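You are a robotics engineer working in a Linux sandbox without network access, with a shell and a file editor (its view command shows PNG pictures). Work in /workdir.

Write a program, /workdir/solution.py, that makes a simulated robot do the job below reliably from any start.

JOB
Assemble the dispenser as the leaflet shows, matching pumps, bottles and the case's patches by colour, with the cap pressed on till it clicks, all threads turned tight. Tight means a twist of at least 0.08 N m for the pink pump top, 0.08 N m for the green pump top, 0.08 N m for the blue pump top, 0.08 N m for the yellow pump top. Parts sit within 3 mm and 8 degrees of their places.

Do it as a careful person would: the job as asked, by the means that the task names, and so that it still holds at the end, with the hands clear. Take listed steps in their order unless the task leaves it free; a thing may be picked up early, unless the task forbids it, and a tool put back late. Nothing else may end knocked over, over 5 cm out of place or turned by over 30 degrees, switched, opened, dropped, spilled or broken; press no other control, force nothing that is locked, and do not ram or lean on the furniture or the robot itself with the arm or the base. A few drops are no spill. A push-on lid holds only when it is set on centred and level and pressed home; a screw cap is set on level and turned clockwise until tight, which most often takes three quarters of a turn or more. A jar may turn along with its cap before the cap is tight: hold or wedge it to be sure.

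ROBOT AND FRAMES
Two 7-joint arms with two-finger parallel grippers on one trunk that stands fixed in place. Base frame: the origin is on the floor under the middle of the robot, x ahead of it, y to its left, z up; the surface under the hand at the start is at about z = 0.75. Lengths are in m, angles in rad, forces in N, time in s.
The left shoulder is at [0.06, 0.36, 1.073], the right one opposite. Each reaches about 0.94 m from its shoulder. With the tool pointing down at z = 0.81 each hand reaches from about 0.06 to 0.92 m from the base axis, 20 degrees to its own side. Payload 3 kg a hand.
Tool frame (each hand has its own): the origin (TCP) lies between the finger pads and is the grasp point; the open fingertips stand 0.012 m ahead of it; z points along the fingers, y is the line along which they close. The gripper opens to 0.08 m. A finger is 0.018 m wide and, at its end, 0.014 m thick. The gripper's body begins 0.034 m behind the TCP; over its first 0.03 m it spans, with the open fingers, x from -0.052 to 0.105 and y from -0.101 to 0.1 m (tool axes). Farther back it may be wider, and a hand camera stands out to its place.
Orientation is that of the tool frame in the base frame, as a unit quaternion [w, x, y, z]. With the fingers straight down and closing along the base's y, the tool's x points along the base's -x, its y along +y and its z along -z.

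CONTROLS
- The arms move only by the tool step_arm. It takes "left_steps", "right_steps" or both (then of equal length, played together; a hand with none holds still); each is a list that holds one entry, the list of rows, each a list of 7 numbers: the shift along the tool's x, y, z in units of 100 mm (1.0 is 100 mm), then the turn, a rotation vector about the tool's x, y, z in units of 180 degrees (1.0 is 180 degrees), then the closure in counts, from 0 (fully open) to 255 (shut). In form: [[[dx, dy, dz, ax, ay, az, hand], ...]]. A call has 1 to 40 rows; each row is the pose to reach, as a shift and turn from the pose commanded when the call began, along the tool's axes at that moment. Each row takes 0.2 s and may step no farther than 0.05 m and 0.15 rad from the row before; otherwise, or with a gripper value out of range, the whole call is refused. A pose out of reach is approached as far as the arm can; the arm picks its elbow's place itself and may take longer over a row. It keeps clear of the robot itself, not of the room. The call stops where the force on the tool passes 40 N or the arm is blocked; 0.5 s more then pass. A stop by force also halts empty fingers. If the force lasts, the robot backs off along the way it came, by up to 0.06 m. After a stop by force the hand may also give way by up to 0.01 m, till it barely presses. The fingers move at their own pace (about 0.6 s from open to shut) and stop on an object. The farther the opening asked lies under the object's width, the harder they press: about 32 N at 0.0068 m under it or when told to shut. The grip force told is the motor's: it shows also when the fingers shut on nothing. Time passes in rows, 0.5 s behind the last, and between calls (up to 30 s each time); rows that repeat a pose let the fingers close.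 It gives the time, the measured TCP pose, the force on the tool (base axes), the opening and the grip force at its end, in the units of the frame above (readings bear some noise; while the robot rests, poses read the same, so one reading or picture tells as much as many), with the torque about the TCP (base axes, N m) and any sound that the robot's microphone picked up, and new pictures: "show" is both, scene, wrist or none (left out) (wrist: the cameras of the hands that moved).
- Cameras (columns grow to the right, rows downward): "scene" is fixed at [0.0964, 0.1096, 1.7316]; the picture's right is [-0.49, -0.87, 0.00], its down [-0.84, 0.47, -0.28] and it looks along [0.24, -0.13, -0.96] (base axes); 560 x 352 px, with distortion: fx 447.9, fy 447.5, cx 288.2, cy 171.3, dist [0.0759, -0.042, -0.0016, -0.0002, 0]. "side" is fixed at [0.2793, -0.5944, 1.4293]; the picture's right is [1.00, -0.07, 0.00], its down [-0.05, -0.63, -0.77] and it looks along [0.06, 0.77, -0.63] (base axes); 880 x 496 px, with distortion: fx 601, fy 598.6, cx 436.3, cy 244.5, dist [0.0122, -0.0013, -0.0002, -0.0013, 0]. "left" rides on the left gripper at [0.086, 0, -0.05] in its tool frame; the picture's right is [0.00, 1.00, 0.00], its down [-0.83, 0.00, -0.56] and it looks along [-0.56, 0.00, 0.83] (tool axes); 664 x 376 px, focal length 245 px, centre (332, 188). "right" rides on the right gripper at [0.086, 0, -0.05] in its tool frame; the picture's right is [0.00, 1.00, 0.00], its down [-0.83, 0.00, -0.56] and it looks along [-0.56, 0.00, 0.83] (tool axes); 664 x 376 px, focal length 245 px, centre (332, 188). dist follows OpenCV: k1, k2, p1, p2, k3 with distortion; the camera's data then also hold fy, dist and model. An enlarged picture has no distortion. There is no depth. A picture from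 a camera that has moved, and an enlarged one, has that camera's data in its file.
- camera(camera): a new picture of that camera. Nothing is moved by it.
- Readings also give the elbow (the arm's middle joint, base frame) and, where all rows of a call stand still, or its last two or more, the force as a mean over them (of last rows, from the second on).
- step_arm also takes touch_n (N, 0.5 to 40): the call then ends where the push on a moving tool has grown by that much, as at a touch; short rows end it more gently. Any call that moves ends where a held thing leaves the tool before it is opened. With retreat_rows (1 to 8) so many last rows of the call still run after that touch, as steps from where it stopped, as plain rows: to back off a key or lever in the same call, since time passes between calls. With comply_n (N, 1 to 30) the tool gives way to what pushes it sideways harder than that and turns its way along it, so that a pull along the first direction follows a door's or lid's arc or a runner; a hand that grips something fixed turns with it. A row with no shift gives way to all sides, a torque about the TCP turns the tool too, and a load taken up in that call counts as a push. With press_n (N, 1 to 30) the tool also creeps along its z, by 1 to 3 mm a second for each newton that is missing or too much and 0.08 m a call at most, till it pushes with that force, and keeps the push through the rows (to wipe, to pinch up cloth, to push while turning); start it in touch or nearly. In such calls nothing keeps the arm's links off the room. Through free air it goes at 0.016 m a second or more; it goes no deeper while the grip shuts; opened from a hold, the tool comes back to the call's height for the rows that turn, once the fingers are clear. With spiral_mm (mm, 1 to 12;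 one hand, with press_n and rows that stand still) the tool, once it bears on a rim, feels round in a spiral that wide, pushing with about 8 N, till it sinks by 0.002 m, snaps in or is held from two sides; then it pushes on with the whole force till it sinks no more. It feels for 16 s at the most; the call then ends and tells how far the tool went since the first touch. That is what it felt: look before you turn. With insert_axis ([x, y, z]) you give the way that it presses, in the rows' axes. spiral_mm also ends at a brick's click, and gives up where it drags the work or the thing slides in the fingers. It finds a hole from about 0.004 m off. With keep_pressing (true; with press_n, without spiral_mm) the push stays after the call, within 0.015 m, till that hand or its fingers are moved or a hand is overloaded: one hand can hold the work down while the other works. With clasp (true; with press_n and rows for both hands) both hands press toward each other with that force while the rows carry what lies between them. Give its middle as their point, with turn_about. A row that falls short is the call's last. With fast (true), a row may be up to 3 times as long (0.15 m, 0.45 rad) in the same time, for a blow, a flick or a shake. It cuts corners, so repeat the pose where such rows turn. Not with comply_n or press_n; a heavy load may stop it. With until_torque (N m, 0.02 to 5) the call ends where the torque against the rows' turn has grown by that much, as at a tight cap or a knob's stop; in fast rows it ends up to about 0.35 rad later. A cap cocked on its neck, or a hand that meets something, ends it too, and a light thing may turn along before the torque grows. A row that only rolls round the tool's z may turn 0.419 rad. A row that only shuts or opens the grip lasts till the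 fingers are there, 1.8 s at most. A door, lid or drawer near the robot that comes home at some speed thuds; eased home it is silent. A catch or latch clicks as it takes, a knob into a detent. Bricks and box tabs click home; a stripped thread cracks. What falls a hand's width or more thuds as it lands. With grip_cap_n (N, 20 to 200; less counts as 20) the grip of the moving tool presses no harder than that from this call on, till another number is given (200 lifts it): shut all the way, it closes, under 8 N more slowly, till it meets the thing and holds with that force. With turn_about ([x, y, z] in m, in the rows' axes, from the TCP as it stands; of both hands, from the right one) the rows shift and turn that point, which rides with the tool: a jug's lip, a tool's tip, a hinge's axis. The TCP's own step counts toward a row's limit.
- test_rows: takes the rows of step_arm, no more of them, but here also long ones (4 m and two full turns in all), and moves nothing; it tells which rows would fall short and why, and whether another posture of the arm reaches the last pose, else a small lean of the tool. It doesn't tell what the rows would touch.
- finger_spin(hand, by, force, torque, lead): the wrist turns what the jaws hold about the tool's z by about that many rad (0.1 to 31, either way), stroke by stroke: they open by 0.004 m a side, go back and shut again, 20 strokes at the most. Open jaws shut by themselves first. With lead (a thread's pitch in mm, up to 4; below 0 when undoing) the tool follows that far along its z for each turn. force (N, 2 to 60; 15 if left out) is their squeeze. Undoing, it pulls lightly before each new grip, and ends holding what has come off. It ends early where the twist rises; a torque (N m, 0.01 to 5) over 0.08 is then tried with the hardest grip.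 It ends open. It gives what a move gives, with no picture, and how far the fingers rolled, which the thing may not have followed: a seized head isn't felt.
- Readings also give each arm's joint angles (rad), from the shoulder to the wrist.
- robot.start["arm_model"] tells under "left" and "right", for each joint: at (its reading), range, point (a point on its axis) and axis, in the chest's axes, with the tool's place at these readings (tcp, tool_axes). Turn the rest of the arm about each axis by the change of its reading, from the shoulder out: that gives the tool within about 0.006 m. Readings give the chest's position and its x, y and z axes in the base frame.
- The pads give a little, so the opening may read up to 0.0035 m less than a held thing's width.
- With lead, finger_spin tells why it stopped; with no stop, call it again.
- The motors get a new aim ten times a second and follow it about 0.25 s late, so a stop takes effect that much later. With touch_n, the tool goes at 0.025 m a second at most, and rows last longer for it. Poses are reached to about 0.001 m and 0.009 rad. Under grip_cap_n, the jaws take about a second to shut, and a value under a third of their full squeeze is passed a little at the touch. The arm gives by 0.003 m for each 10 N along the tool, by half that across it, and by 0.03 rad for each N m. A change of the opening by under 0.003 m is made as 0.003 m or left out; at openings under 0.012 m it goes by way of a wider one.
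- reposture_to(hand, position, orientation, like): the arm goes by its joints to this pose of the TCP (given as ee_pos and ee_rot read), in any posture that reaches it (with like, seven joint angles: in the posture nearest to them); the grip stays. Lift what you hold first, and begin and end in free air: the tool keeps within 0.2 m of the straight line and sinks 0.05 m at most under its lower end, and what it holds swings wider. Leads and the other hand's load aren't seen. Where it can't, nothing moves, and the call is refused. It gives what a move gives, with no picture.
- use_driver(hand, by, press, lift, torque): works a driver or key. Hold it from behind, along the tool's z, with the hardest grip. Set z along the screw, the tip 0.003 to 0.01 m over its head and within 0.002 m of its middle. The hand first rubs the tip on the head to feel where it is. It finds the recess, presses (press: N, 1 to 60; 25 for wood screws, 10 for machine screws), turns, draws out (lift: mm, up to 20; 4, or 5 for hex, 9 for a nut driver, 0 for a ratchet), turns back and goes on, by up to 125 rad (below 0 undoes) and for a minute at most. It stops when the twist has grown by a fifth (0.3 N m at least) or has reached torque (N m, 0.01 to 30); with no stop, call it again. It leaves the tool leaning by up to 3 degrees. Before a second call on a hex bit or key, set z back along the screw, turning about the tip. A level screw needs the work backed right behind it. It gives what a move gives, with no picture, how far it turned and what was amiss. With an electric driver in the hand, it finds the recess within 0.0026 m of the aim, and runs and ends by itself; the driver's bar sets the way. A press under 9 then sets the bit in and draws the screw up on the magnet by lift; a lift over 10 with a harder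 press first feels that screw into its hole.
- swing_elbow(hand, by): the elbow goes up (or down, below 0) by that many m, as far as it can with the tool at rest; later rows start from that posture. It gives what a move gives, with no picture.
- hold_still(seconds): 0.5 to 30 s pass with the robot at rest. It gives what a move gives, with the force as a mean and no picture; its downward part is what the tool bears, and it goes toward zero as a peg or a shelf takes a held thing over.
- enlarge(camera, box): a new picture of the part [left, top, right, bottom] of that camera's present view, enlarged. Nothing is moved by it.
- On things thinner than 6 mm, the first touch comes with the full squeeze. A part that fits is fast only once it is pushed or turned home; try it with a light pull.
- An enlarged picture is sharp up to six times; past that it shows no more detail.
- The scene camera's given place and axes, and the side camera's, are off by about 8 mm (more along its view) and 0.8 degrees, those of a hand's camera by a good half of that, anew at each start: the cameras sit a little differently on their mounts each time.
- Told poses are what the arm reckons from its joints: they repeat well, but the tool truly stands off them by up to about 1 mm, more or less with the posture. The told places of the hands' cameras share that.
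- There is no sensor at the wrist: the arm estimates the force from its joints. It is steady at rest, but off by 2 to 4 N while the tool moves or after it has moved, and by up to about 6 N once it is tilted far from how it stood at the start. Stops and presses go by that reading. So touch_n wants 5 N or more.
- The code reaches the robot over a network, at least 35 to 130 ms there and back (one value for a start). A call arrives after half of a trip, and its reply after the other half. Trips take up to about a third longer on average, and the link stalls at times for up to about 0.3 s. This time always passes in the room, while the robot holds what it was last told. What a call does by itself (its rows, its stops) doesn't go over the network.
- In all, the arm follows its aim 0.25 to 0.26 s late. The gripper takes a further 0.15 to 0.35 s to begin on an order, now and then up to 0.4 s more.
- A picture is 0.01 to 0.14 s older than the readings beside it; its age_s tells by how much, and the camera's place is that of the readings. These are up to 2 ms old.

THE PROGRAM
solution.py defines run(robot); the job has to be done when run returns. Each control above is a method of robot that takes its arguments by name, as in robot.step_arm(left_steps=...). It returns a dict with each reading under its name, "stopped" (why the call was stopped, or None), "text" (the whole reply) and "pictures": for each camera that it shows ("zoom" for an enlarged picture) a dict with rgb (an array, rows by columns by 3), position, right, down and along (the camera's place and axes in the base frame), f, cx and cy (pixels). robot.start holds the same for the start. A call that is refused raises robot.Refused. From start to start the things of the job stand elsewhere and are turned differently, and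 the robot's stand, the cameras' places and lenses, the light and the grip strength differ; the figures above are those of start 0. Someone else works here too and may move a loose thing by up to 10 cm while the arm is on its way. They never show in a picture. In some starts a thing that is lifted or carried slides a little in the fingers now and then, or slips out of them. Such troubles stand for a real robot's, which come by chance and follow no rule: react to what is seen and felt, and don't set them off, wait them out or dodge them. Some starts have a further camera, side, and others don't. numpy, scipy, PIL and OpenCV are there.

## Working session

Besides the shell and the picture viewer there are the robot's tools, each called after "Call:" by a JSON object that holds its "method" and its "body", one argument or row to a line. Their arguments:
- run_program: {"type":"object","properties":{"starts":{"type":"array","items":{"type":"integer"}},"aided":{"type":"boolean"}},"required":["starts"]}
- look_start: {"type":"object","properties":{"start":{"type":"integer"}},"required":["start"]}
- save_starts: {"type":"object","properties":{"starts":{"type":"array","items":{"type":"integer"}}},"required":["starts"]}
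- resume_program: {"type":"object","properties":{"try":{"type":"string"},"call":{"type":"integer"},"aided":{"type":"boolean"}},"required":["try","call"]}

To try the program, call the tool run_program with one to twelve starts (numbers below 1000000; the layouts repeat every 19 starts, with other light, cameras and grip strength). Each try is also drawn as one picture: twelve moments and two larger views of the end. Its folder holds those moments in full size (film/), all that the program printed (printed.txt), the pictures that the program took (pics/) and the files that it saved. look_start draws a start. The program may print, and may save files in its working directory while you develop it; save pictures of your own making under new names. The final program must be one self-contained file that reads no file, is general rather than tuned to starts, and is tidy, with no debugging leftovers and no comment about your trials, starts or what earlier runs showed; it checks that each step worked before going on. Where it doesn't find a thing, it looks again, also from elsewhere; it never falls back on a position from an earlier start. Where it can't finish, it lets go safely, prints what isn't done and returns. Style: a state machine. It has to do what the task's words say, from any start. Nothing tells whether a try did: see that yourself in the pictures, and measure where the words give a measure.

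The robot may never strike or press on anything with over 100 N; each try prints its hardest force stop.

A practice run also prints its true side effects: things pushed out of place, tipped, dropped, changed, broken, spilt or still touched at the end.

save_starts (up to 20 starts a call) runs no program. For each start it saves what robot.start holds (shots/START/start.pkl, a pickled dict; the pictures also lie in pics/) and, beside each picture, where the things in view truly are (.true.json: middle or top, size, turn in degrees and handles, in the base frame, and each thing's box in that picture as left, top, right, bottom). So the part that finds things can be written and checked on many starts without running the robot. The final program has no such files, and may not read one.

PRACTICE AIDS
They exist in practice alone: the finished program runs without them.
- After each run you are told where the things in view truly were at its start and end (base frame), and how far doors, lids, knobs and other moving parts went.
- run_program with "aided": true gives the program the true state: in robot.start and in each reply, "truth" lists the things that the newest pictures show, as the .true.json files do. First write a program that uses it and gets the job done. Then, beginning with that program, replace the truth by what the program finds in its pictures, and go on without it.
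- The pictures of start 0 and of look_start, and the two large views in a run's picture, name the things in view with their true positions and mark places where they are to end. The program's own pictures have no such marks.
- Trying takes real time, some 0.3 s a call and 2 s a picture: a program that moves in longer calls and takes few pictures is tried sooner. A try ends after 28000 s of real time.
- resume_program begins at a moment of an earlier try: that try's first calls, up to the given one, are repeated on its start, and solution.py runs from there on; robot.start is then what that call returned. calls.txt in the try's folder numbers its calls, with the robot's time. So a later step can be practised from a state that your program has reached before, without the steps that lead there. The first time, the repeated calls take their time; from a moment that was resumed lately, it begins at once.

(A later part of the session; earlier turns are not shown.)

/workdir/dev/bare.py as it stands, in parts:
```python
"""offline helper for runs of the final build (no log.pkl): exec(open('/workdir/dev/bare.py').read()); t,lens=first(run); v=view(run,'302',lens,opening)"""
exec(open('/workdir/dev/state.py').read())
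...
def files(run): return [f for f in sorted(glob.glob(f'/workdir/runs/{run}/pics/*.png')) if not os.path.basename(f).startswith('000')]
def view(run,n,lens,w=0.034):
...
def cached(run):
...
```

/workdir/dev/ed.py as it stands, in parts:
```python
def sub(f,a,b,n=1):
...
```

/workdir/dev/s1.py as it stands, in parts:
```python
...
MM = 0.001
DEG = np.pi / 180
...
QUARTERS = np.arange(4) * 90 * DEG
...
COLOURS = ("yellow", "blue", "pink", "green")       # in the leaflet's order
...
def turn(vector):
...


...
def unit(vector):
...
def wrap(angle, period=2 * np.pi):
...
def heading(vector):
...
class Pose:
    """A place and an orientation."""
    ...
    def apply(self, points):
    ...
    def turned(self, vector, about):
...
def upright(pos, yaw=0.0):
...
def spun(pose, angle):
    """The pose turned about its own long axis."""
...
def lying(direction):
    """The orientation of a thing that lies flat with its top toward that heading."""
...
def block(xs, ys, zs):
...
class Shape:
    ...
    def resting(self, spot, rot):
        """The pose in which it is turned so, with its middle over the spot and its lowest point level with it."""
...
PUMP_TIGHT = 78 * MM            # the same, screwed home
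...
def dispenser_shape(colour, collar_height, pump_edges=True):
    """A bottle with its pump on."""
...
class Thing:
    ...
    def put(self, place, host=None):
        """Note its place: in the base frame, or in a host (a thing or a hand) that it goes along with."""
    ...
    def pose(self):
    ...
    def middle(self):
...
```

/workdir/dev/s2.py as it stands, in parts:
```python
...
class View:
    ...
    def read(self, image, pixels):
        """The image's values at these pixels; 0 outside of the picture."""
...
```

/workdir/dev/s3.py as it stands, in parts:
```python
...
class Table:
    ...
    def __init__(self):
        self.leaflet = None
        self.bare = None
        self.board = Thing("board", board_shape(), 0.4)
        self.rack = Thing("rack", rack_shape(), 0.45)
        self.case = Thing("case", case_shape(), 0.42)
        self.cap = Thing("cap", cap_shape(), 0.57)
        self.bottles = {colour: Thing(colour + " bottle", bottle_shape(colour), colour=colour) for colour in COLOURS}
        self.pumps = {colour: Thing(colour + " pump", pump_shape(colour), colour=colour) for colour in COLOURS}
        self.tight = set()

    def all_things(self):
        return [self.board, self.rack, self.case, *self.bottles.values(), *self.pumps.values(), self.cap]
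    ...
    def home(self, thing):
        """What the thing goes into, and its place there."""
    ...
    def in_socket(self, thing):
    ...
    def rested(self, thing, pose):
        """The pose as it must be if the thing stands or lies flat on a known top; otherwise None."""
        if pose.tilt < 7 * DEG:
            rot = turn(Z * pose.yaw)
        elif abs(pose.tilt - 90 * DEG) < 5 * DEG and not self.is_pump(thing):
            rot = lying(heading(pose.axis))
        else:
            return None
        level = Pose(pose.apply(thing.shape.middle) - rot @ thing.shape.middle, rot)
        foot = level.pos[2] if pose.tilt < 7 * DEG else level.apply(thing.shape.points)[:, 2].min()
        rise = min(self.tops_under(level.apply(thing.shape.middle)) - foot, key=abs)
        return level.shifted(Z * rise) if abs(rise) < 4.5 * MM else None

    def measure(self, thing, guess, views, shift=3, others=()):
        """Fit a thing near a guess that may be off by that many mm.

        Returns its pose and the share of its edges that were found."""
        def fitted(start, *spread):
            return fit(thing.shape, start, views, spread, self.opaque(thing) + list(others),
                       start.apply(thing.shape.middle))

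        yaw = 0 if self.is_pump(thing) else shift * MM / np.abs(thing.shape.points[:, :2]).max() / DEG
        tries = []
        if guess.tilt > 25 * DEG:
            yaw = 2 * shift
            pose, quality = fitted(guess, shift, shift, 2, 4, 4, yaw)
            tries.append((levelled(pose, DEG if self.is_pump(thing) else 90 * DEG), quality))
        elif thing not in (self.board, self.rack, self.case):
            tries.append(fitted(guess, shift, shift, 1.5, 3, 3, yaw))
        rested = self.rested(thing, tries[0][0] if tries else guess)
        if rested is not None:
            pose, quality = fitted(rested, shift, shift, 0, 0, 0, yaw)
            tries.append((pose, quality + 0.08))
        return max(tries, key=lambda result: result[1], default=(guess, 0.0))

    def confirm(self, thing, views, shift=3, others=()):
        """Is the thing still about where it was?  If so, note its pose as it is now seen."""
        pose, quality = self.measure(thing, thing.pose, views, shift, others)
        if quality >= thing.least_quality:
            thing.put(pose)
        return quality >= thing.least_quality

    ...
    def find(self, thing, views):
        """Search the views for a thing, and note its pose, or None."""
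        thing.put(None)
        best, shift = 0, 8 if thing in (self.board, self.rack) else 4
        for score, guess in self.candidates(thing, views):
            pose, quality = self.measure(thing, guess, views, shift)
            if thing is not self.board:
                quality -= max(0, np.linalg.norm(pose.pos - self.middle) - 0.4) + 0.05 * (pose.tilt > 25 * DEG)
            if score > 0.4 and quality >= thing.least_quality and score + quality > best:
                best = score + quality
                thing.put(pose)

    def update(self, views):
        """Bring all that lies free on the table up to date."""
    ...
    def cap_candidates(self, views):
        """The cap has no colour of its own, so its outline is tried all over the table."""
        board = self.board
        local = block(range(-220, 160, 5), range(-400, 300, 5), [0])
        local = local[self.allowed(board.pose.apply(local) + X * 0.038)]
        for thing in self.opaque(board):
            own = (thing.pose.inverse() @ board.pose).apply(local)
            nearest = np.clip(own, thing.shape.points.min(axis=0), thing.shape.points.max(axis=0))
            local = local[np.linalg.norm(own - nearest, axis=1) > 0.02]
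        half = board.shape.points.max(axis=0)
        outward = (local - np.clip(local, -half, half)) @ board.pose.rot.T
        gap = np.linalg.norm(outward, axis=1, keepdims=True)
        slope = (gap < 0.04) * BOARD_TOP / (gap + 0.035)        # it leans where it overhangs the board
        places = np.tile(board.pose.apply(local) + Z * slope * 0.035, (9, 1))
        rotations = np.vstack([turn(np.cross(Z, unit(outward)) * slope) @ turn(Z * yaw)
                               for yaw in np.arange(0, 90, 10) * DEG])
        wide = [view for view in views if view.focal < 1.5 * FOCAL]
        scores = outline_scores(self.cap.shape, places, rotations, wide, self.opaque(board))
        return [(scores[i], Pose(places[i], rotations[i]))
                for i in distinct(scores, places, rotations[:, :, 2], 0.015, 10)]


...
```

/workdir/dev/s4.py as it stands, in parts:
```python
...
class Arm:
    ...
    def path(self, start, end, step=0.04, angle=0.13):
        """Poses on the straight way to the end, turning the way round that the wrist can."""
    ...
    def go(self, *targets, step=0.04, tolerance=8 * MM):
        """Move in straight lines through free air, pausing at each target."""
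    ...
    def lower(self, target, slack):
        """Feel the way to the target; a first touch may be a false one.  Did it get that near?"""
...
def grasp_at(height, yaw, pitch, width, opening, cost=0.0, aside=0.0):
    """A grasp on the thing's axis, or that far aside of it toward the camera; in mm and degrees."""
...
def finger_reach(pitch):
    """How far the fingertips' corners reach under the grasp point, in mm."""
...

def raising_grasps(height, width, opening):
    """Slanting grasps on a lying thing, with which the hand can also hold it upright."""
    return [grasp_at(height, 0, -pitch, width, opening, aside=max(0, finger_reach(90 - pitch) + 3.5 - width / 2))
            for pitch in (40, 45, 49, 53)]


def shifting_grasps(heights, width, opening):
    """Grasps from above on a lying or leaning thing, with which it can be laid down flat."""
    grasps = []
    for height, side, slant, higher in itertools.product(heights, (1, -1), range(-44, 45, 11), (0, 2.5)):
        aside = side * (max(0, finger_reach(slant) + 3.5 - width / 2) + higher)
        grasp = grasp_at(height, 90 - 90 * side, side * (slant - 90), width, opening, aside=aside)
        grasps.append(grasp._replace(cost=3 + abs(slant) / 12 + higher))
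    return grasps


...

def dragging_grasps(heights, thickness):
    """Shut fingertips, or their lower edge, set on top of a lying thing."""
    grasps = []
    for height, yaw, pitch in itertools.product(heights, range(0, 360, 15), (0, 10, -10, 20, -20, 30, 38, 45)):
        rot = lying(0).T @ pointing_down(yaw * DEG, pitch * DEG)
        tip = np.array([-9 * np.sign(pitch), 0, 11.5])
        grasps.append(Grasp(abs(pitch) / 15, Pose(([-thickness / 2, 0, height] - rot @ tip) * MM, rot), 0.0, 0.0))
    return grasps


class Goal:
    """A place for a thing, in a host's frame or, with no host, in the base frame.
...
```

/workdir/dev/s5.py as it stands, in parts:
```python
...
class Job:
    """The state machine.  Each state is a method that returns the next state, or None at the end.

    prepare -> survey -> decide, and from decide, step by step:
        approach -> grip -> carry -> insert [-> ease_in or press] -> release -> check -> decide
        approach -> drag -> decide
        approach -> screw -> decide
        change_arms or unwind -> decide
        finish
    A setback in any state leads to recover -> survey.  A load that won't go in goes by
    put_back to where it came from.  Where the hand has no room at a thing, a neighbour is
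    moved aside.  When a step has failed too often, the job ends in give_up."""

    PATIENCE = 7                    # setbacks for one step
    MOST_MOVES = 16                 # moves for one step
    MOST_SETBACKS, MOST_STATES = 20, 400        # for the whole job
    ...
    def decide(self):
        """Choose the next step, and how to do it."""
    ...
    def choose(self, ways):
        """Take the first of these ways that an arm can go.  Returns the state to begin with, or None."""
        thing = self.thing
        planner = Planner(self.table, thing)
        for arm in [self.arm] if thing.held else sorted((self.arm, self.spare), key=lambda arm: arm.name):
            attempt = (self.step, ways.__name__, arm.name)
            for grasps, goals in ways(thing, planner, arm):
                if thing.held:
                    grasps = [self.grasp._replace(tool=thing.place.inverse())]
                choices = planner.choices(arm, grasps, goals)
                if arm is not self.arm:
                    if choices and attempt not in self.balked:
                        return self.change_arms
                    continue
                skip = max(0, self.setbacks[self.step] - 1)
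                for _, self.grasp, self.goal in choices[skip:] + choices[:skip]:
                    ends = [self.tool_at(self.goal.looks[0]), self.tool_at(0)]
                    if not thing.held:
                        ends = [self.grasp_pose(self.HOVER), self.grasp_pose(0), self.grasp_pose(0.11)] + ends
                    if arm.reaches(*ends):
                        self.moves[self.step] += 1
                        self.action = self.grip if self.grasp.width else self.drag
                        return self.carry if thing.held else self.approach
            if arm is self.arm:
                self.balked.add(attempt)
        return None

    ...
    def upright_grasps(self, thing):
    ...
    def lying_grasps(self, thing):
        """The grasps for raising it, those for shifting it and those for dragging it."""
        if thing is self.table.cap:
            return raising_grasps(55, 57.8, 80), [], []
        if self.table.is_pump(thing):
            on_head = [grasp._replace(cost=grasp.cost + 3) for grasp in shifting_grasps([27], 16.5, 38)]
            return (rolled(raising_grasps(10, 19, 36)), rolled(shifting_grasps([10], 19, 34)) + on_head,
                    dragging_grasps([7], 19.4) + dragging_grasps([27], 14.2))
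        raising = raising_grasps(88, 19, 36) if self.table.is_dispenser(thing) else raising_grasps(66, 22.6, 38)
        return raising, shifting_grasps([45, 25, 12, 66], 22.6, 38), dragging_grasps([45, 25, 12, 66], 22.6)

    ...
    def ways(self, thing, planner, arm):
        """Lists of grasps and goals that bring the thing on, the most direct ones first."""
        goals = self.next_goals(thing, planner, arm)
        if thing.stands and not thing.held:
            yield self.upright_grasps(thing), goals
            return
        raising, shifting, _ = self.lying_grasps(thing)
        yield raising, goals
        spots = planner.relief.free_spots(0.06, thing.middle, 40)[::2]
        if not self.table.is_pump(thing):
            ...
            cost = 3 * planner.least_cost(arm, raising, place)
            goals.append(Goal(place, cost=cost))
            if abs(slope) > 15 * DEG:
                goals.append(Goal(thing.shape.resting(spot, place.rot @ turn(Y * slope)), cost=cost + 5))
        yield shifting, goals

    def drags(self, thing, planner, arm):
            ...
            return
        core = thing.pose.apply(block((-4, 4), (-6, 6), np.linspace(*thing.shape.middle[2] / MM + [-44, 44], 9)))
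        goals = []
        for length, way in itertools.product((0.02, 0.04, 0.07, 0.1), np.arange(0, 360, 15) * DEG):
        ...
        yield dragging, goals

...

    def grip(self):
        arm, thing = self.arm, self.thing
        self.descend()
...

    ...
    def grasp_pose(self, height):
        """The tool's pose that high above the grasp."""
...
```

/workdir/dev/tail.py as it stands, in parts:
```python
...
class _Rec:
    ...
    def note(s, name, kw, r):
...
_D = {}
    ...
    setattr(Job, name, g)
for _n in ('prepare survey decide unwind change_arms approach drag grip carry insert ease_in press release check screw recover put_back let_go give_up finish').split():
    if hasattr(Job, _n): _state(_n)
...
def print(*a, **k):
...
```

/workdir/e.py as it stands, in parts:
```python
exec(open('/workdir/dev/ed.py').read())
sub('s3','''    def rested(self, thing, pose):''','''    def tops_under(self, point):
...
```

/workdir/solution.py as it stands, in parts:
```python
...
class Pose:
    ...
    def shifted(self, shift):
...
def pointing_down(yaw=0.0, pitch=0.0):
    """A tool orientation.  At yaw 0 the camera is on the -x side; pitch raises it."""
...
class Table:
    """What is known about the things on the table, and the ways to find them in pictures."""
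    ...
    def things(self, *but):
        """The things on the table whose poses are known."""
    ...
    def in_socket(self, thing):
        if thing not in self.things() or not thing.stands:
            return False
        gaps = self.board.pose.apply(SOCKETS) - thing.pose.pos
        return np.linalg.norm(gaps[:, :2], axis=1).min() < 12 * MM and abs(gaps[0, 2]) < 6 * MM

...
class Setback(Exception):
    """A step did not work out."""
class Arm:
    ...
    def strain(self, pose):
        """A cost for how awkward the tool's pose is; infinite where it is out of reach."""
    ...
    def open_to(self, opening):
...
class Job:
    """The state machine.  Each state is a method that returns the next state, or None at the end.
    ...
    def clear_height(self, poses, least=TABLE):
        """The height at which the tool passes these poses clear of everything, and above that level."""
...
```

```bash
cd /workdir; sed -n 1,72p dev/s4.py; sed -n 96,131p dev/s4.py; sed -n 145,222p dev/s4.py; cat dev/ed.py; grep -n "def spun" -A4 dev/s1.py; grep -n "def turned" -A4 dev/s1.py; grep -n "def yaw" -B1 -A4 dev/s1.py
```

```text
# ---------------------------------------------------------------------------- the arms

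class Setback(Exception):
    """A step did not work out."""


class Arm:
    """One arm with its hand and camera."""

    OPEN = 0.08
    UPPER_ARM, FOREARM, FOREARM_DIP = 0.3266, 0.3928, 12.1 * DEG
    HAND_LENGTH, HAND_OFFSET = 0.207, 0.088         # from the wrist to the tool, along and across it
    ROLL_RANGE = 2.68                               # either way from the middle of the last joint's range

    def __init__(self, robot, name):
        self.robot, self.name, self.lens = robot, name, Lens()
        side = 1 if name == "left" else -1
        self.shoulder = np.array([0.06, 0.36 * side, 1.073])
        self.roll_middle = -45 * DEG * side
        self.rest = Pose([0.36, 0.36 * side, 1.42], pointing_down())
        self.ready = Pose([0.45, 0.15 * side, 1.18], pointing_down())
        self.reading, self.correction, self.asked_opening, self.heard = robot.start, Pose(), self.OPEN, []

    def call(self, control, **arguments):
        reply = getattr(self.robot, control)(**arguments)
        if self.name + "_ee_pos" in reply:
            self.reading = reply
        if reply.get("heard"):
            self.heard.append(str(reply["heard"]))
        return reply

    @property
    def told(self):
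        w, x, y, z = self.reading[self.name + "_ee_rot"]
        return Pose(self.reading[self.name + "_ee_pos"], Rotation.from_quat([x, y, z, w]).as_matrix())

    @property
    def pose(self):
        """The tool's pose, in agreement with the camera's place in the latest picture."""
        return self.told @ self.correction

    @property
    def opening(self):
        return self.reading[self.name + "_grip_width"]

    def yaw(self, pose):
        """The tool's yaw, counted on through the wrist's range."""
        middle = heading(pose.pos - self.shoulder) + self.roll_middle
        return middle + wrap(heading(pose.rot[:, 1]) - 90 * DEG - middle)

    def posture(self, pose):
        """With the elbow up and the tool at that pose: the wrist's place, and the angles
        by which the tool points off the forearm's line, inward and aside."""
        forearm = outward = unit((pose.pos - self.shoulder) * [1, 1, 0])
        for _ in range(4):
            offset = forearm + 0.7 * outward
            offset = unit(offset - (offset @ pose.axis) * pose.axis)
            wrist = pose.pos - self.HAND_LENGTH * pose.axis - self.HAND_OFFSET * offset
            out = wrist - self.shoulder
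            reach, outward = np.linalg.norm(out), unit(out * [1, 1, 0])
            cosine = (self.FOREARM ** 2 + reach ** 2 - self.UPPER_ARM ** 2) / (2 * self.FOREARM * reach)
            slope = np.arcsin(out[2] / reach) - np.arccos(np.clip(cosine, -1, 1)) - self.FOREARM_DIP
            forearm = outward * np.cos(slope) + Z * np.sin(slope)
        inward = wrap(slope - np.arctan2(pose.axis[2], pose.axis @ outward))
        return wrist, inward, np.arcsin(pose.axis[1] * outward[0] - pose.axis[0] * outward[1])

    def bulk(self, pose):
        """Points on the hand's body and under the wrist, with the tool at that pose."""
        return np.vstack([pose.apply(HAND_POINTS), self.posture(pose)[0] + block((-60, 0, 60), (-60, 0, 60), [-60])])


    def rows(self, poses):
        """The poses as rows; their turns count on past half a turn."""
        here, rows, last = self.pose.inverse(), [], np.zeros(3)
        for local in (here @ pose for pose in poses):
            short = turn_vector(local.rot)
            last = min(short, short - 2 * np.pi * unit(short), key=lambda way: np.linalg.norm(way - last))
            rows.append([*map(float, local.pos * 10), *map(float, last / np.pi), self.closure])
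        return rows

    def play(self, rows, **options):
        return self.call("step_arm", **{self.name + "_steps": [rows]}, **options)["stopped"]

    def follow(self, poses, **options):
        """Go through the poses, one row each, as far as the arm can.  Returns what stopped it, or None."""
        while poses:
            rows = list(itertools.takewhile(lambda row: np.linalg.norm(row[3:6]) < 0.9, self.rows(poses[:40])))
            if not rows or np.linalg.norm(rows[0][:3]) > 0.5 or np.linalg.norm(rows[0][3:6]) > 0.15 / np.pi:
                break
            stopped = self.play(rows, **options)
            if stopped:
                return stopped
            poses = poses[len(rows):]
        return None

    def go(self, *targets, step=0.04, tolerance=8 * MM):
        """Move in straight lines through free air, pausing at each target."""
        poses = []
        for start, end in zip((self.pose, *targets), targets):
            poses += self.path(start, end, step) + [end]
        stopped = self.follow(poses)
        if stopped:
            raise Setback(f"the {self.name} arm was stopped: {stopped}")
        if np.linalg.norm(self.pose.apply(Z * 0.05) - targets[-1].apply(Z * 0.05)) > tolerance:
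            raise Setback(f"the {self.name} arm fell short")

    def lower(self, target, slack):
        """Feel the way to the target; a first touch may be a false one.  Did it get that near?"""
        for force in (6, 8):
            self.feel(target, force)
            if self.pose.pos[2] - target.pos[2] < slack:
                return True
        return False

    def reaches(self, *targets):
        """Would the arm get through these poses, from where it is?"""
        poses = []
        for start, end in zip((self.pose, *targets), targets):
            poses += self.path(start, end, 0.4, 0.8)
        reply = self.call("test_rows", **{self.name + "_steps": [self.rows(poses[:40])]})
        return not reply.get(self.name + " hand would fall short")

    @property
    def wound_up(self):
        """Has the upper arm drifted far round its own axis?"""
        return abs(self.reading[self.name + "_joint angles"][2]) > 1.1

    def unwind(self):
        """Go to the ready pose, in the posture that the arm had at first.  Begin high over everything."""
        x, y, z, w = map(float, Rotation.from_matrix(self.ready.rot).as_quat())
        stopped = self.call("reposture_to", hand=self.name, position=self.ready.pos.tolist(), orientation=[w, x, y, z],
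                            like=self.robot.start[self.name + "_joint angles"])["stopped"]
        if stopped:
            raise Setback(f"the {self.name} arm was stopped: {stopped}")

    @property
    def closure(self):
        return int(np.clip(round(255 * (1 - self.asked_opening / self.OPEN)), 0, 255))

    def open_to(self, opening):
        self.asked_opening = opening
        self.play([[0, 0, 0, 0, 0, 0, self.closure]])

    def look(self, points=None, share=1.0):
        """A picture of that share of the camera's field or, given points, of the part that shows them."""
        middle = PICTURE_SIZE / 2
        if points is not None:
            local = (self.pose @ CAMERA @ self.lens.error).inverse().apply(points)
            pixels = np.clip(local[:, :2] / np.maximum(local[:, 2:], MM) * FOCAL + middle, 0, PICTURE_SIZE)
            low, high = pixels.min(axis=0) - 10, pixels.max(axis=0) + 10
            middle, share = (low + high) / 2, max(((high - low) / PICTURE_SIZE).max(), 0.2)
        if share > 0.9:
            picture = self.call("camera", camera=self.name)["pictures"][self.name]
        else:
            half = PICTURE_SIZE / 2 * share
            middle = np.clip(middle, half, PICTURE_SIZE - half)
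            box = [int(round(value)) for value in (*(middle - half), *(middle + half))]
            picture = self.call("enlarge", camera=self.name, box=box)["pictures"]["zoom"]
        view = View(picture, self.lens, self.opening)
        self.correction = self.told.inverse() @ view.tool
        return view

    @staticmethod
    def viewpoint(point, yaw, pitch, height):
        """The tool's pose, at that height, from which the camera looks straight at the point."""
        rot = pointing_down(yaw * DEG, pitch * DEG)
        along, offset = rot @ CAMERA.axis, rot @ CAMERA.pos
        return Pose(point + along * (height + offset[2] - point[2]) / along[2] - offset, rot)


# ---------------------------------------------------------------------- grasps and goals

Grasp = namedtuple("Grasp", "cost tool width opening")      # tool: its pose in the thing's frame


def grasp_at(height, yaw, pitch, width, opening, cost=0.0, aside=0.0):
    """A grasp on the thing's axis, or that far aside of it toward the camera; in mm and degrees."""
    place = Z * height - turn(Z * yaw * DEG) @ X * aside
    return Grasp(cost + abs(pitch) / 30, Pose(place * MM, pointing_down(yaw * DEG, pitch * DEG)),
                 width * MM, opening * MM)


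def release_opening(grasp):
    """The least opening for letting go.  A nozzle that points at a finger needs more, or it is hooked."""
def sub(f,a,b,n=1):
    f='/workdir/dev/'+f+'.py'; s=open(f).read(); assert s.count(a)>=1,(f,a); assert n==0 or s.count(a)==1,('many',a); open(f,'w').write(s.replace(a,b))
def between(f,a,b,new):
    f='/workdir/dev/'+f+'.py'; s=open(f).read(); i=s.index(a); j=s.index(b,i+1) if b else len(s); open(f,'w').write(s[:i]+new+s[j:])
95:def spun(pose, angle):
96-    """The pose turned about its own long axis."""
97-    return pose @ upright((0, 0, 0), angle)
98-
99-
74:    def turned(self, vector, about):
75-        rot = turn(vector)
76-        return Pose(about + rot @ (self.pos - about), rot @ self.rot)
77-
78-    @property
86-    @property
87:    def yaw(self):
88-        return np.arctan2(self.rot[1, 0] - self.rot[0, 1], self.rot[0, 0] + self.rot[1, 1])
89-
90-
91-def upright(pos, yaw=0.0):
```

```bash
cd /workdir; mkdir -p dev/v3 && cp dev/s[1-5].py dev/v3/; python3 - <<'E'
exec(open('/workdir/dev/ed.py').read())
# ---- s3
sub('s3','''        self.tight = set()
''','''        self.tight = set()
        self.cap_tumbled = False        # if so, its ends may be mixed up: they look alike
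''')
sub('s3','''            rot = turn(Z * pose.yaw)
        elif abs(pose.tilt - 90''','''            rot = turn(Z * pose.yaw)
        elif pose.tilt > 173 * DEG and thing is self.cap:
            rot = turn(Z * heading(pose.rot[:, 0])) @ turn(X * np.pi)
        elif abs(pose.tilt - 90''')
sub('s3','''        if guess.tilt > 25 * DEG:
            yaw = 2 * shift''','''        if 25 * DEG < guess.tilt < 155 * DEG:
            yaw = 2 * shift''')
sub('s3','''    def confirm(self, thing, views, shift=3, others=()):''','''    def note(self, thing, pose):
        """Note where a thing is seen.  A bottle that waits for its pump stands square to its socket."""
        thing.put(pose)
        if thing in self.bottles.values() and thing.colour in self.pumps and self.in_socket(thing):
            thing.put(spun(pose, wrap(self.board.pose.yaw - pose.yaw, 90 * DEG)))

    def confirm(self, thing, views, shift=3, others=()):''')
sub('s3','''        if quality >= thing.least_quality:
            thing.put(pose)
''','''        if quality >= thing.least_quality:
            self.note(thing, pose)
''')
sub('s3','''                best = score + quality
                thing.put(pose)
''','''                best = score + quality
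                self.note(thing, pose)
''')
sub('s3','''        thing.put(None)
        best, shift = 0,''','''        thing.put(None)
        self.cap_tumbled |= thing is self.cap and thing.handled
        best, shift = 0,''')
sub('s3','''        places = np.tile(board.pose.apply(local) + Z * slope * 0.035, (9, 1))
        rotations = np.vstack([turn(np.cross(Z, unit(outward)) * slope) @ turn(Z * yaw)
                               for yaw in np.arange(0, 90, 10) * DEG])
''','''        feet, leans = board.pose.apply(local) + Z * slope * 0.035, turn(np.cross(Z, unit(outward)) * slope)
        turns = [turn(Z * yaw) for yaw in np.arange(0, 90, 10) * DEG]
        turns += [lying(way) for way in np.arange(0, 180, 10) * DEG] * self.cap_tumbled
        places = np.vstack([feet + leans @ self.cap.shape.resting(np.zeros(3), rot).pos for rot in turns])
        rotations = np.vstack([leans @ rot for rot in turns])
''')
# ---- s4
sub('s4','''def raising_grasps(height''','''def probing_grasps():
    """Shut fingertips set on the middle of the cap's top."""
    return [grasp_at(69 + finger_reach(pitch), yaw, pitch, 0, 0) for yaw in range(0, 360, 15) for pitch in (0, 12, -12)]


def raising_grasps(height''')
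sub('s4','''aside = side * (max(0, finger_reach(slant) + 3.5 - width / 2) + higher)''','''aside = side * (max(0, finger_reach(slant) + 3.5 - width / 2, width / 2 - 12) + higher)''')
sub('s4','''def dragging_grasps(''','''def overturned(grasps, middle):
    """These grasps on the other end of a square thing, from each of its sides."""
    return [grasp._replace(tool=spun(Pose().turned(X * np.pi, middle), roll) @ grasp.tool)
            for grasp in grasps for roll in QUARTERS]


def dragging_grasps(''')
# ---- s5
sub('s5','''        approach -> drag -> decide
        approach -> screw -> decide
''','''        approach -> screw, drag or probe -> decide
''')
sub('s5','''self.action = self.grip if self.grasp.width else self.drag''','''self.action = self.grip if self.grasp.width else self.probe if thing.stands else self.drag''')
sub('s5','''            return raising_grasps(55, 57.8, 80), [], []
''','''            raising = raising_grasps(55, 57.8, 80)
            if thing.pose.tilt > 155 * DEG:
                return raising, overturned(raising, thing.shape.middle), []
            return raising, shifting_grasps([35], 57.8, 80), dragging_grasps([35, 18, 52], 57.8)
''')
sub('s5','''        if thing.stands and not thing.held:
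            yield self.upright_grasps(thing), goals
            return
        raising, shifting, _ = self.lying_grasps(thing)
        yield raising, goals
''','''        tumbled = thing is self.table.cap and self.table.cap_tumbled        # it is stood up and probed first
        if thing.stands and not thing.held:
            yield (probing_grasps(), [Goal(thing.pose)]) if tumbled else (self.upright_grasps(thing), goals)
            return
        raising, shifting, _ = self.lying_grasps(thing)
        if not tumbled:
            yield raising, goals
''')
sub('s5','''            goals.append(Goal(place, cost=cost))
            if abs(slope) > 15 * DEG:
''','''            goals += [Goal(spun(place, roll), cost=cost) for roll in (QUARTERS if tumbled else [0])]
            if abs(slope) > 15 * DEG and not tumbled:
''')
sub('s5','''        core = thing.pose.apply(block((-4, 4), (-6, 6), np.linspace(*thing.shape.middle[2] / MM + [-44, 44], 9)))
''','''        across, along = ((-24, 0, 24), 30) if thing is self.table.cap else ((-6, 6), 44)
        core = thing.pose.apply(block((-4, 4), across, thing.shape.middle[2] / MM + np.linspace(-along, along, 9)))
''')
sub('s5','''    def grip(self):
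''','''    def probe(self):
        """Feel whether the cap stands on its open end or on its top."""
        cap = self.thing
        self.arm.go(self.grasp_pose(0.015), step=0.02)
        sunk = self.arm.lower(self.grasp_pose(-15 * MM), 5 * MM)
        self.arm.go(self.grasp_pose(self.HOVER), step=0.015)
        if sunk:
            cap.put(cap.pose.turned(cap.pose.rot[:, 0] * np.pi, cap.middle))
        self.table.cap_tumbled = sunk
        return self.decide

    def grip(self):
''')
sub('tail','approach drag grip','approach drag probe grip')
E
grep -n "^QUARTERS" dev/s*.py; export OMP_NUM_THREADS=1; cat > /tmp/t310.py <<'E'
exec(open('/workdir/dev/bare.py').read())
run='031_start310'
t,lens=cached(run)
t.case.put(upright([0.733,0.001,0.75],(-116+90)*DEG))
for c in COLOURS:
    del t.pumps[c]; t.tight.add(c); t.bottles[c].shape=dispenser_shape(c,PUMP_TIGHT); t.bottles[c].put(Pose(t.home(t.bottles[c])[1]),t.case)
t.cap.handled=True
fs=files(run)
for lo,hi in ((349,363),(367,384),(388,401),(406,419),(423,437),(441,454)):
    V=[view(run,f,lens,0.08) for f in fs if lo<=int(os.path.basename(f)[:3])<=hi]
    t.cap.put(None); t0=time.time(); t.update(V)
    p=t.cap.pose
    print(len(V),'views',None if p is None else (t.cap.middle,p.tilt/DEG,heading(p.axis)/DEG,t.measure(t.cap,p,V)[1]),'%.0fs'%(time.time()-t0))
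    if p is not None: decide(t)
E
python3 /tmp/t310.py
```

```text
dev/s1.py:24:QUARTERS = np.arange(4) * 90 * DEG
12 views; lens [-0.7844  1.0538 -1.8965] [-0.4613 -0.3821 -0.2674] height error 0.2636301557551013 cast [ 0.0216  0.014  -0.0352]
10 views (array([0.6468, 0.0128, 0.7789]), np.float64(89.99999999999999), np.float64(3.8631383138706425), np.float64(0.8179319549907047)) 15s
   move the cap to the case grip grasp [-17.   0.  35.] yaw 4 lean 11 -> yaw 0 lean 11 (array([0.5942, 0.3768, 0.7789]), 90) 0.0578 0.5s
12 views (array([0.6469, 0.0137, 0.7789]), np.float64(89.99999999999999), np.float64(3.7226030557374887), np.float64(0.8337801500848577)) 17s
   move the cap to the case grip grasp [-17.   0.  35.] yaw 4 lean 11 -> yaw 45 lean 11 (array([0.6043, 0.3525, 0.7789]), 90) 0.0578 0.4s
10 views (array([0.647 , 0.0132, 0.7789]), np.float64(89.99999999999999), np.float64(3.921624483013178), np.float64(0.8312637885505816)) 14s
   move the cap to the case grip grasp [-17.   0.  35.] yaw 4 lean 11 -> yaw -0 lean 11 (array([0.5944, 0.3769, 0.7789]), 90) 0.0578 0.3s
10 views (array([0.6468, 0.0133, 0.7789]), np.float64(89.99999999999999), np.float64(3.619309904203157), np.float64(0.8386998472443753)) 14s
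   move the cap to the case grip grasp [-17.   0.  35.] yaw 4 lean 11 -> yaw -0 lean 11 (array([0.5942, 0.3768, 0.7789]), 90) 0.0578 0.5s
10 views (array([0.6469, 0.0121, 0.7789]), np.float64(89.99999999999999), np.float64(3.4865373961148065), np.float64(0.8058681462458757)) 14s
   move the cap to the case grip grasp [-17.   0.  35.] yaw 3 lean 11 -> yaw -0 lean 11 (array([0.5941, 0.4966, 0.7789]), 90) 0.0578 0.3s
10 views (array([0.6467, 0.0127, 0.7789]), np.float64(89.99999999999999), np.float64(3.3485982660699043), np.float64(0.7617676875733677)) 12s
   move the cap to the case grip grasp [-17.   0.  35.] yaw 3 lean 11 -> yaw -0 lean 11 (array([0.5941, 0.4366, 0.7789]), 90) 0.0578 0.4s
```

```bash
cd /workdir; python3 - <<'E'
exec(open('/workdir/dev/ed.py').read())
sub('s3','''        if thing not in self.things() or not thing.stands:
            return False
        gaps''','''        if not {thing, self.board}.issubset(self.things()) or not thing.stands:
            return False
        gaps''')
open('/workdir/dev/captest.py','w').write('''
DROP = {'x': 0}
_skipped.update(COLOURS); Table.strays = lambda t: []
_carry = Job.carry
def _tumbling_carry(job):
    if _D['drops'] or job.thing is not job.table.cap: return _carry(job)
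    _D['drops'] = 1; arm = job.arm; rng = _D['rng']
    arm.go(arm.pose.shifted(Z * 0.17), step=0.02)
    for _ in range(200):
        p = arm.pose.pos + (job.goal.pose.pos - arm.pose.pos) * [1, 1, 0] * rng.uniform(0, 0.6) + [0.02, 0, 0]
        pose = Pose(p, pointing_down(arm.yaw(arm.pose) + rng.uniform(-0.7, 0.7), rng.choice([-1, 1]) * rng.uniform(35, 50) * DEG))
        if arm.strain(pose) < np.inf and job.clear_height([pose]) < p[2] + 0.01: break
    arm.go(pose); arm.open_to(0.08); arm.open_to(0); print('DROP cap')
    raise Setback('dropped')
Job.carry = _tumbling_carry
''')
E
cat dev/s[1-5].py dev/tail.py dev/captest.py > solution.py; python3 -c "import ast;ast.parse(open('solution.py').read())"
```

```text
(no output)
```

Call:
{"method": "run_program", "body": {
  "starts": [0,3,5,6,8,13],
  "aided": true
}}

```text
start 0: the program ran to its end; ended at 211 s after 125 calls; force stops 0; side effects: none; picture: runs/032_start0/film.png
truly, at the start (base frame, m): dispenser case middle [0.423, 0.054, 0.78], turned -96.0 degrees; pink travel bottle middle [0.406, 0.194, 0.806], turned -101.0 degrees; green travel bottle middle [0.426, 0.3, 0.806], turned -101.0 degrees; blue travel bottle middle [0.427, 0.125, 0.806], turned 100.0 degrees; yellow travel bottle middle [0.416, 0.247, 0.806], turned -101.0 degrees; pink pump top middle [0.379, -0.102, 0.819], turned -93.0 degrees; green pump top middle [0.374, -0.21, 0.819], turned -93.0 degrees; blue pump top middle [0.381, -0.048, 0.819], turned -93.0 degrees; yellow pump top middle [0.376, -0.156, 0.819], turned -93.0 degrees; dispenser cap middle [0.32, 0.217, 0.796], turned -120.0 degrees; hand soap pump middle [0.776, -0.136, 0.937], slid to -0.0 (shut 0.0, open 0.013); dispenser leaflet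 middle [0.596, 0.068, 0.883], turned -88.0 degrees; hand soap bottle collar middle [0.784, -0.143, 0.836], turned -132.0 degrees; pump rack middle [0.378, -0.129, 0.794], turned -93.0 degrees; crumpled tissue middle [0.672, 0.369, 0.757], its own corners [[0.605, 0.382, 0.76], [0.658, 0.305, 0.758], [0.738, 0.349, 0.756], [0.703, 0.436, 0.755]], 74% lying open; pointed cap middle [0.777, -0.015, 0.841], turned -90.0 degrees
truly, at the end (base frame, m): dispenser case middle [0.423, 0.054, 0.78], turned -96.0 degrees; pink travel bottle middle [0.406, 0.194, 0.806], turned -101.0 degrees; green travel bottle middle [0.426, 0.3, 0.806], turned -101.0 degrees; blue travel bottle middle [0.427, 0.125, 0.806], turned 100.0 degrees; yellow travel bottle middle [0.416, 0.247, 0.806], turned -101.0 degrees; pink pump top middle [0.379, -0.102, 0.819], turned -93.0 degrees; green pump top middle [0.374, -0.21, 0.819], turned -93.0 degrees; blue pump top middle [0.381, -0.048, 0.819], turned -93.0 degrees; yellow pump top middle [0.376, -0.156, 0.819], turned -93.0 degrees; dispenser cap middle [0.423, 0.054, 0.835], turned 174.0 degrees; dispenser leaflet middle [0.596, 0.068, 0.883], turned -88.0 degrees; pump rack middle [0.378, -0.129, 0.794], turned -93.0 degrees; bottle board middle [0.372, 0.228, 0.763], turned -101.0 degrees
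truly, parts that move: hand soap pump slides from 0 (shut) to 13 (open) mm: -0 at the start, -0 to -0 on the way, -0 at the end; right desk drawer slides from 0 (shut) to 350 (open) mm: 0 at the start, 0 to 0 on the way, 0 at the end
[34]       HEARD thud call 34
[35] DROP cap
[35] Setback (move the cap to the case): dropped
[74]       HEARD thud call 74
[74] Setback (move the cap to the case): the left arm was stopped: stopped in row 7 (left hand): the held thing left the tool; the commanded pose is now th
[121]       HEARD snap call 121
[125] Not done: the yellow pump is not screwed tight; the blue pump is not screwed tight; the pink pump is not screwed tight; the green pump is not screwed 
[125] END calls 125 t=211 r=458

start 3: the program ran to its end; ended at 209 s after 112 calls; force stops 0; side effects: dp cap on the floor; picture: runs/032_start3/film.png
truly, at the start (base frame, m): dispenser case middle [0.489, -0.058, 0.78], turned -107.0 degrees; pink travel bottle middle [0.495, 0.086, 0.806], turned -89.0 degrees; green travel bottle middle [0.426, 0.285, 0.762], turned 135.0 degrees; blue travel bottle middle [0.496, 0.032, 0.806], turned -89.0 degrees; yellow travel bottle middle [0.494, 0.14, 0.806], turned -89.0 degrees; pink pump top middle [0.436, -0.207, 0.819], turned -87.0 degrees; green pump top middle [0.441, -0.315, 0.819], turned -87.0 degrees; blue pump top middle [0.434, -0.153, 0.819], turned -87.0 degrees; yellow pump top middle [0.439, -0.261, 0.819], turned -87.0 degrees; dispenser cap middle [0.404, 0.085, 0.796], turned -13.0 degrees; hand soap pump middle [0.826, -0.236, 0.937], slid to -0.0 (shut 0.0, open 0.013); hand soap bottle collar middle [0.834, -0.243, 0.836], turned -132.0 degrees; dispenser leaflet middle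 [0.654, -0.062, 0.883], turned -91.0 degrees; pump rack middle [0.438, -0.234, 0.794], turned -87.0 degrees; crumpled tissue middle [0.722, 0.269, 0.757], its own corners [[0.655, 0.282, 0.76], [0.708, 0.205, 0.758], [0.788, 0.249, 0.756], [0.753, 0.336, 0.755]], 74% lying open; bottle board middle [0.454, 0.112, 0.763], turned -89.0 degrees
truly, at the end (base frame, m): dispenser case middle [0.489, -0.058, 0.78], turned -107.0 degrees; pink travel bottle middle [0.5, 0.086, 0.808], turned -89.0 degrees; green travel bottle middle [0.426, 0.285, 0.762], turned 135.0 degrees; blue travel bottle middle [0.496, 0.032, 0.806], turned -89.0 degrees; yellow travel bottle middle [0.494, 0.14, 0.806], turned -89.0 degrees; pink pump top middle [0.436, -0.207, 0.819], turned -87.0 degrees; green pump top middle [0.441, -0.315, 0.819], turned -87.0 degrees; blue pump top middle [0.434, -0.153, 0.819], turned -87.0 degrees; yellow pump top middle [0.439, -0.261, 0.819], turned -87.0 degrees; dispenser cap middle [0.562, -0.526, 0.029], turned 34.0 degrees; bottle board middle [0.454, 0.112, 0.763], turned -89.0 degrees
truly, parts that move: hand soap pump slides from 0 (shut) to 13 (open) mm: -0 at the start, -0 to -0 on the way, -0 at the end; right desk drawer slides from 0 (shut) to 350 (open) mm: 0 at the start, 0 to 0 on the way, 0 at the end
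[38]       HEARD thud, thud call 38
[38] DROP cap
[38] Setback (move the cap to the case): dropped
[58] Setback (move the cap to the case): the cap is not to be seen
[77] Setback (move the cap to the case): the cap is not to be seen
[94] Setback (move the cap to the case): the cap is not to be seen
[111] SKIP move the cap to the case
[112] Not done: the yellow pump is not screwed tight; the blue pump is not screwed tight; the pink pump is not screwed tight; the green pump is not screwed 
[112] END calls 112 t=209 r=466

start 5: the program ran to its end; ended at 204 s after 146 calls; force stops 0; side effects: dp cap is still touched; picture: runs/032_start5/film.png
truly, at the start (base frame, m): dispenser case middle [0.383, 0.093, 0.78], turned -104.0 degrees; pink travel bottle middle [0.386, 0.242, 0.806], turned -100.0 degrees; green travel bottle middle [0.445, 0.43, 0.762], turned -106.0 degrees; blue travel bottle middle [0.377, 0.188, 0.806], turned -100.0 degrees; yellow travel bottle middle [0.396, 0.295, 0.806], turned -100.0 degrees; pink pump top middle [0.353, -0.075, 0.819], turned -99.0 degrees; green pump top middle [0.337, -0.182, 0.819], turned -99.0 degrees; blue pump top middle [0.361, -0.022, 0.819], turned -99.0 degrees; yellow pump top middle [0.345, -0.129, 0.819], turned -99.0 degrees; dispenser cap middle [0.328, 0.366, 0.796], turned 169.0 degrees; dispenser leaflet middle [0.565, 0.09, 0.883], turned -90.0 degrees; pump rack middle [0.349, -0.102, 0.794], turned -99.0 degrees; crumpled tissue middle [0.622, 0.419, 0.757], its own corners [[0.555, 0.432, 0.76], [0.608, 0.355, 0.758], [0.688, 0.399, 0.756], [0.653, 0.486, 0.755]], 74% lying open; bottle board middle [0.352, 0.275, 0.763], turned -100.0 degrees; hair tie middle [0.685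, 0.515, 0.752]; hair tie crimp middle [0.683, 0.53, 0.752], turned 134.0 degrees
truly, at the end (base frame, m): dispenser case middle [0.383, 0.093, 0.78], turned -104.0 degrees; pink travel bottle middle [0.386, 0.241, 0.806], turned -100.0 degrees; green travel bottle middle [0.445, 0.43, 0.762], turned -106.0 degrees; blue travel bottle middle [0.377, 0.188, 0.806], turned -100.0 degrees; yellow travel bottle middle [0.396, 0.295, 0.806], turned -100.0 degrees; pink pump top middle [0.353, -0.075, 0.819], turned -99.0 degrees; green pump top middle [0.337, -0.182, 0.819], turned -99.0 degrees; blue pump top middle [0.361, -0.022, 0.819], turned -99.0 degrees; yellow pump top middle [0.345, -0.129, 0.819], turned -99.0 degrees; dispenser cap middle [0.135, 0.21, 0.774], turned -145.0 degrees; pump rack middle [0.349, -0.102, 0.794], turned -99.0 degrees; dispenser leaflet middle [0.565, 0.09, 0.883], turned -90.0 degrees
truly, parts that move: right desk drawer slides from 0 (shut) to 350 (open) mm: 0 at the start, 0 to 0 on the way, 0 at the end; hand soap pump slides from 0 (shut) to 13 (open) mm: -0 at the start, -0 to -0 on the way, -0 at the end
[35] DROP cap
[35] Setback (move the cap to the case): dropped
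[80] Setback (move the cap to the case): there is no way to get at the cap
[107] Setback (move the cap to the case): there is no way to get at the cap
[134] Setback (move the cap to the case): there is no way to get at the cap
[145] SKIP move the cap to the case
[146] Not done: the yellow pump is not screwed tight; the blue pump is not screwed tight; the pink pump is not screwed tight; the green pump is not screwed 
[146] END calls 146 t=204 r=513

start 6: the program ran to its end; ended at 406 s after 240 calls; force stops 0; side effects: none; picture: runs/032_start6/film.png
truly, at the start (base frame, m): dispenser case middle [0.73, 0.0, 0.78], turned -116.0 degrees; pink travel bottle middle [0.723, 0.153, 0.806], turned -85.0 degrees; green travel bottle middle [0.668, 0.356, 0.762], turned 149.0 degrees; blue travel bottle middle [0.728, 0.099, 0.806], turned -85.0 degrees; yellow travel bottle middle [0.719, 0.206, 0.806], turned -85.0 degrees; pink pump top middle [0.716, -0.162, 0.819], turned -96.0 degrees; green pump top middle [0.705, -0.27, 0.819], turned -96.0 degrees; blue pump top middle [0.721, -0.109, 0.819], turned -96.0 degrees; yellow pump top middle [0.71, -0.216, 0.819], turned -96.0 degrees; dispenser cap middle [0.66, 0.138, 0.796], turned 114.0 degrees; pump rack middle [0.713, -0.189, 0.794], turned -96.0 degrees; bottle board middle [0.681, 0.176, 0.763], turned -85.0 degrees
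truly, at the end (base frame, m): dispenser case middle [0.73, 0.0, 0.78], turned -116.0 degrees; pink travel bottle middle [0.73, 0.159, 0.81], turned -83.0 degrees; green travel bottle middle [0.668, 0.356, 0.762], turned 149.0 degrees; blue travel bottle middle [0.728, 0.099, 0.806], turned -85.0 degrees; yellow travel bottle middle [0.719, 0.206, 0.806], turned -85.0 degrees; pink pump top middle [0.716, -0.162, 0.819], turned -96.0 degrees; green pump top middle [0.705, -0.27, 0.819], turned -96.0 degrees; blue pump top middle [0.721, -0.109, 0.819], turned -96.0 degrees; yellow pump top middle [0.71, -0.216, 0.819], turned -96.0 degrees; dispenser cap middle [0.633, 0.467, 0.784], turned -150.0 degrees; bottle board middle [0.681, 0.176, 0.763], turned -85.0 degrees
truly, parts that move: right desk drawer slides from 0 (shut) to 350 (open) mm: 0 at the start, 0 to 0 on the way, 0 at the end; left desk drawer slides from 0 (shut) to 350 (open) mm: 0 at the start, 0 to 0 on the way, 0 at the end; hand soap pump slides from 0 (shut) to 13 (open) mm: -0 at the start, -0 to -0 on the way, -0 at the end
[35] DROP cap
[35] Setback (move the cap to the case): dropped
[185] Setback (move the cap to the case): the cap is not where it was
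[205] Setback (move the cap to the case): the cap is not to be seen
[222] Setback (move the cap to the case): the cap is not to be seen
[239] SKIP move the cap to the case
[240] Not done: the yellow pump is not screwed tight; the blue pump is not screwed tight; the pink pump is not screwed tight; the green pump is not screwed 
[240] END calls 240 t=406 r=732

start 8: the program ran to its end; ended at 415 s after 286 calls; force stops 0; side effects: dp cap is still touched; picture: runs/032_start8/film.png
truly, at the start (base frame, m): dispenser case middle [0.5, 0.042, 0.78], turned -103.0 degrees; pink travel bottle middle [0.474, 0.186, 0.806], turned -97.0 degrees; green travel bottle middle [0.471, 0.387, 0.762], turned 10.0 degrees; blue travel bottle middle [0.467, 0.132, 0.806], turned -97.0 degrees; yellow travel bottle middle [0.481, 0.239, 0.806], turned -97.0 degrees; pink pump top middle [0.425, -0.122, 0.819], turned -84.0 degrees; green pump top middle [0.436, -0.23, 0.819], turned -84.0 degrees; blue pump top middle [0.42, -0.068, 0.819], turned -84.0 degrees; yellow pump top middle [0.431, -0.176, 0.819], turned -84.0 degrees; dispenser cap middle [0.384, 0.3, 0.796], turned 48.0 degrees; pump rack middle [0.428, -0.149, 0.794], turned -84.0 degrees; dispenser leaflet middle [0.654, 0.062, 0.883], turned -90.0 degrees; bottle board middle [0.438, 0.218, 0.763], turned -97.0 degrees; hand soap pump middle [0.826, -0.136, 0.937], slid to -0.0 (shut 0.0, open 0.013); hand soap bottle collar middle [0.834, -0.143, 0.836], turned -132.0 degrees; hand soap bottle middle [0.834, -0.143, 0.828], turned -132.0 degrees
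truly, at the end (base frame, m): dispenser case middle [0.5, 0.042, 0.78], turned -103.0 degrees; pink travel bottle middle [0.487, 0.293, 0.806], turned -97.0 degrees; green travel bottle middle [0.471, 0.387, 0.762], turned 10.0 degrees; blue travel bottle middle [0.569, 0.418, 0.795], turned -90.0 degrees; yellow travel bottle middle [0.417, 0.507, 0.794], turned -1.0 degrees; pink pump top middle [0.425, -0.122, 0.819], turned -84.0 degrees; green pump top middle [0.436, -0.23, 0.819], turned -84.0 degrees; blue pump top middle [0.42, -0.068, 0.819], turned -84.0 degrees; yellow pump top middle [0.431, -0.176, 0.819], turned -84.0 degrees; dispenser cap middle [0.087, -0.032, 0.769], turned -90.0 degrees
truly, parts that move: hand soap pump slides from 0 (shut) to 13 (open) mm: -0 at the start, -0 to -0 on the way, -0 at the end; right desk drawer slides from 0 (shut) to 350 (open) mm: 0 at the start, 0 to 0 on the way, 0 at the end; left desk drawer slides from 0 (shut) to 350 (open) mm: 0 at the start, 0 to 0 on the way, 0 at the end
[38] DROP cap
[38] Setback (move the cap to the case): dropped
[89] Setback (move the blue bottle aside): the blue bottle is not where it was
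[150] Setback (move the cap to the case): there is no way to get at the cap
[170] Setback (move the cap to the case): there is no way to get at the cap
[268] Setback (move the cap to the case): the cap is not where it was
[285] SKIP move the cap to the case
[286] Not done: the yellow pump is not screwed tight; the blue pump is not screwed tight; the pink pump is not screwed tight; the green pump is not screwed 
[286] END calls 286 t=415 r=727

start 13: the program ran to its end; ended at 190 s after 104 calls; force stops 0; side effects: none; picture: runs/032_start13/film.png
truly, at the start (base frame, m): dispenser case middle [0.427, 0.082, 0.78], turned -97.0 degrees; pink travel bottle middle [0.417, 0.242, 0.806], turned -95.0 degrees; green travel bottle middle [0.398, 0.379, 0.806], turned -123.0 degrees; blue travel bottle middle [0.412, 0.188, 0.806], turned -95.0 degrees; yellow travel bottle middle [0.422, 0.296, 0.806], turned -95.0 degrees; pink pump top middle [0.402, -0.075, 0.819], turned -101.0 degrees; green pump top middle [0.38, -0.181, 0.819], turned -101.0 degrees; blue pump top middle [0.412, -0.022, 0.819], turned -101.0 degrees; yellow pump top middle [0.391, -0.128, 0.819], turned -101.0 degrees; dispenser cap middle [0.309, 0.318, 0.796], turned 90.0 degrees; hand soap pump middle [0.776, -0.086, 0.937], slid to -0.0 (shut 0.0, open 0.013); hand soap bottle collar middle [0.784, -0.093, 0.836], turned -132.0 degrees; hand soap bottle middle [0.784, -0.093, 0.828], turned -132.0 degrees; round cap middle [0.784, 0.0, 0.829], turned -82.0 degrees; dispenser leaflet middle [0.595, 0.09, 0.883], turned -93.0 degrees; pointed cap middle [0.777, 0.035, 0.841], turned -90.0 degrees
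truly, at the end (base frame, m): dispenser case middle [0.427, 0.081, 0.78], turned -97.0 degrees; pink travel bottle middle [0.417, 0.242, 0.806], turned -95.0 degrees; green travel bottle middle [0.398, 0.379, 0.806], turned -123.0 degrees; blue travel bottle middle [0.412, 0.188, 0.806], turned -95.0 degrees; yellow travel bottle middle [0.422, 0.296, 0.806], turned -95.0 degrees; pink pump top middle [0.402, -0.075, 0.819], turned -101.0 degrees; green pump top middle [0.38, -0.181, 0.819], turned -101.0 degrees; blue pump top middle [0.412, -0.022, 0.819], turned -101.0 degrees; yellow pump top middle [0.391, -0.128, 0.819], turned -101.0 degrees; dispenser cap middle [0.427, 0.081, 0.835], turned 173.0 degrees; dispenser leaflet middle [0.595, 0.09, 0.883], turned -93.0 degrees; pump rack middle [0.397, -0.101, 0.794], turned -101.0 degrees; hand soap pump middle [0.776, -0.086, 0.937], slid to -0.0 (shut 0.0, open 0.013); bottle board middle [0.379, 0.273, 0.763], turned -95.0 degrees
truly, parts that move: hand soap pump slides from 0 (shut) to 13 (open) mm: -0 at the start, -0 to -0 on the way, -0 at the end; right desk drawer slides from 0 (shut) to 350 (open) mm: 0 at the start, 0 to 0 on the way, 0 at the end
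[46]       HEARD thud call 46
[47] DROP cap
[47] Setback (move the cap to the case): dropped
[100]       HEARD snap call 100
[104] Not done: the yellow pump is not screwed tight; the blue pump is not screwed tight; the pink pump is not screwed tight; the green pump is not screwed 
[104] END calls 104 t=190 r=425
```

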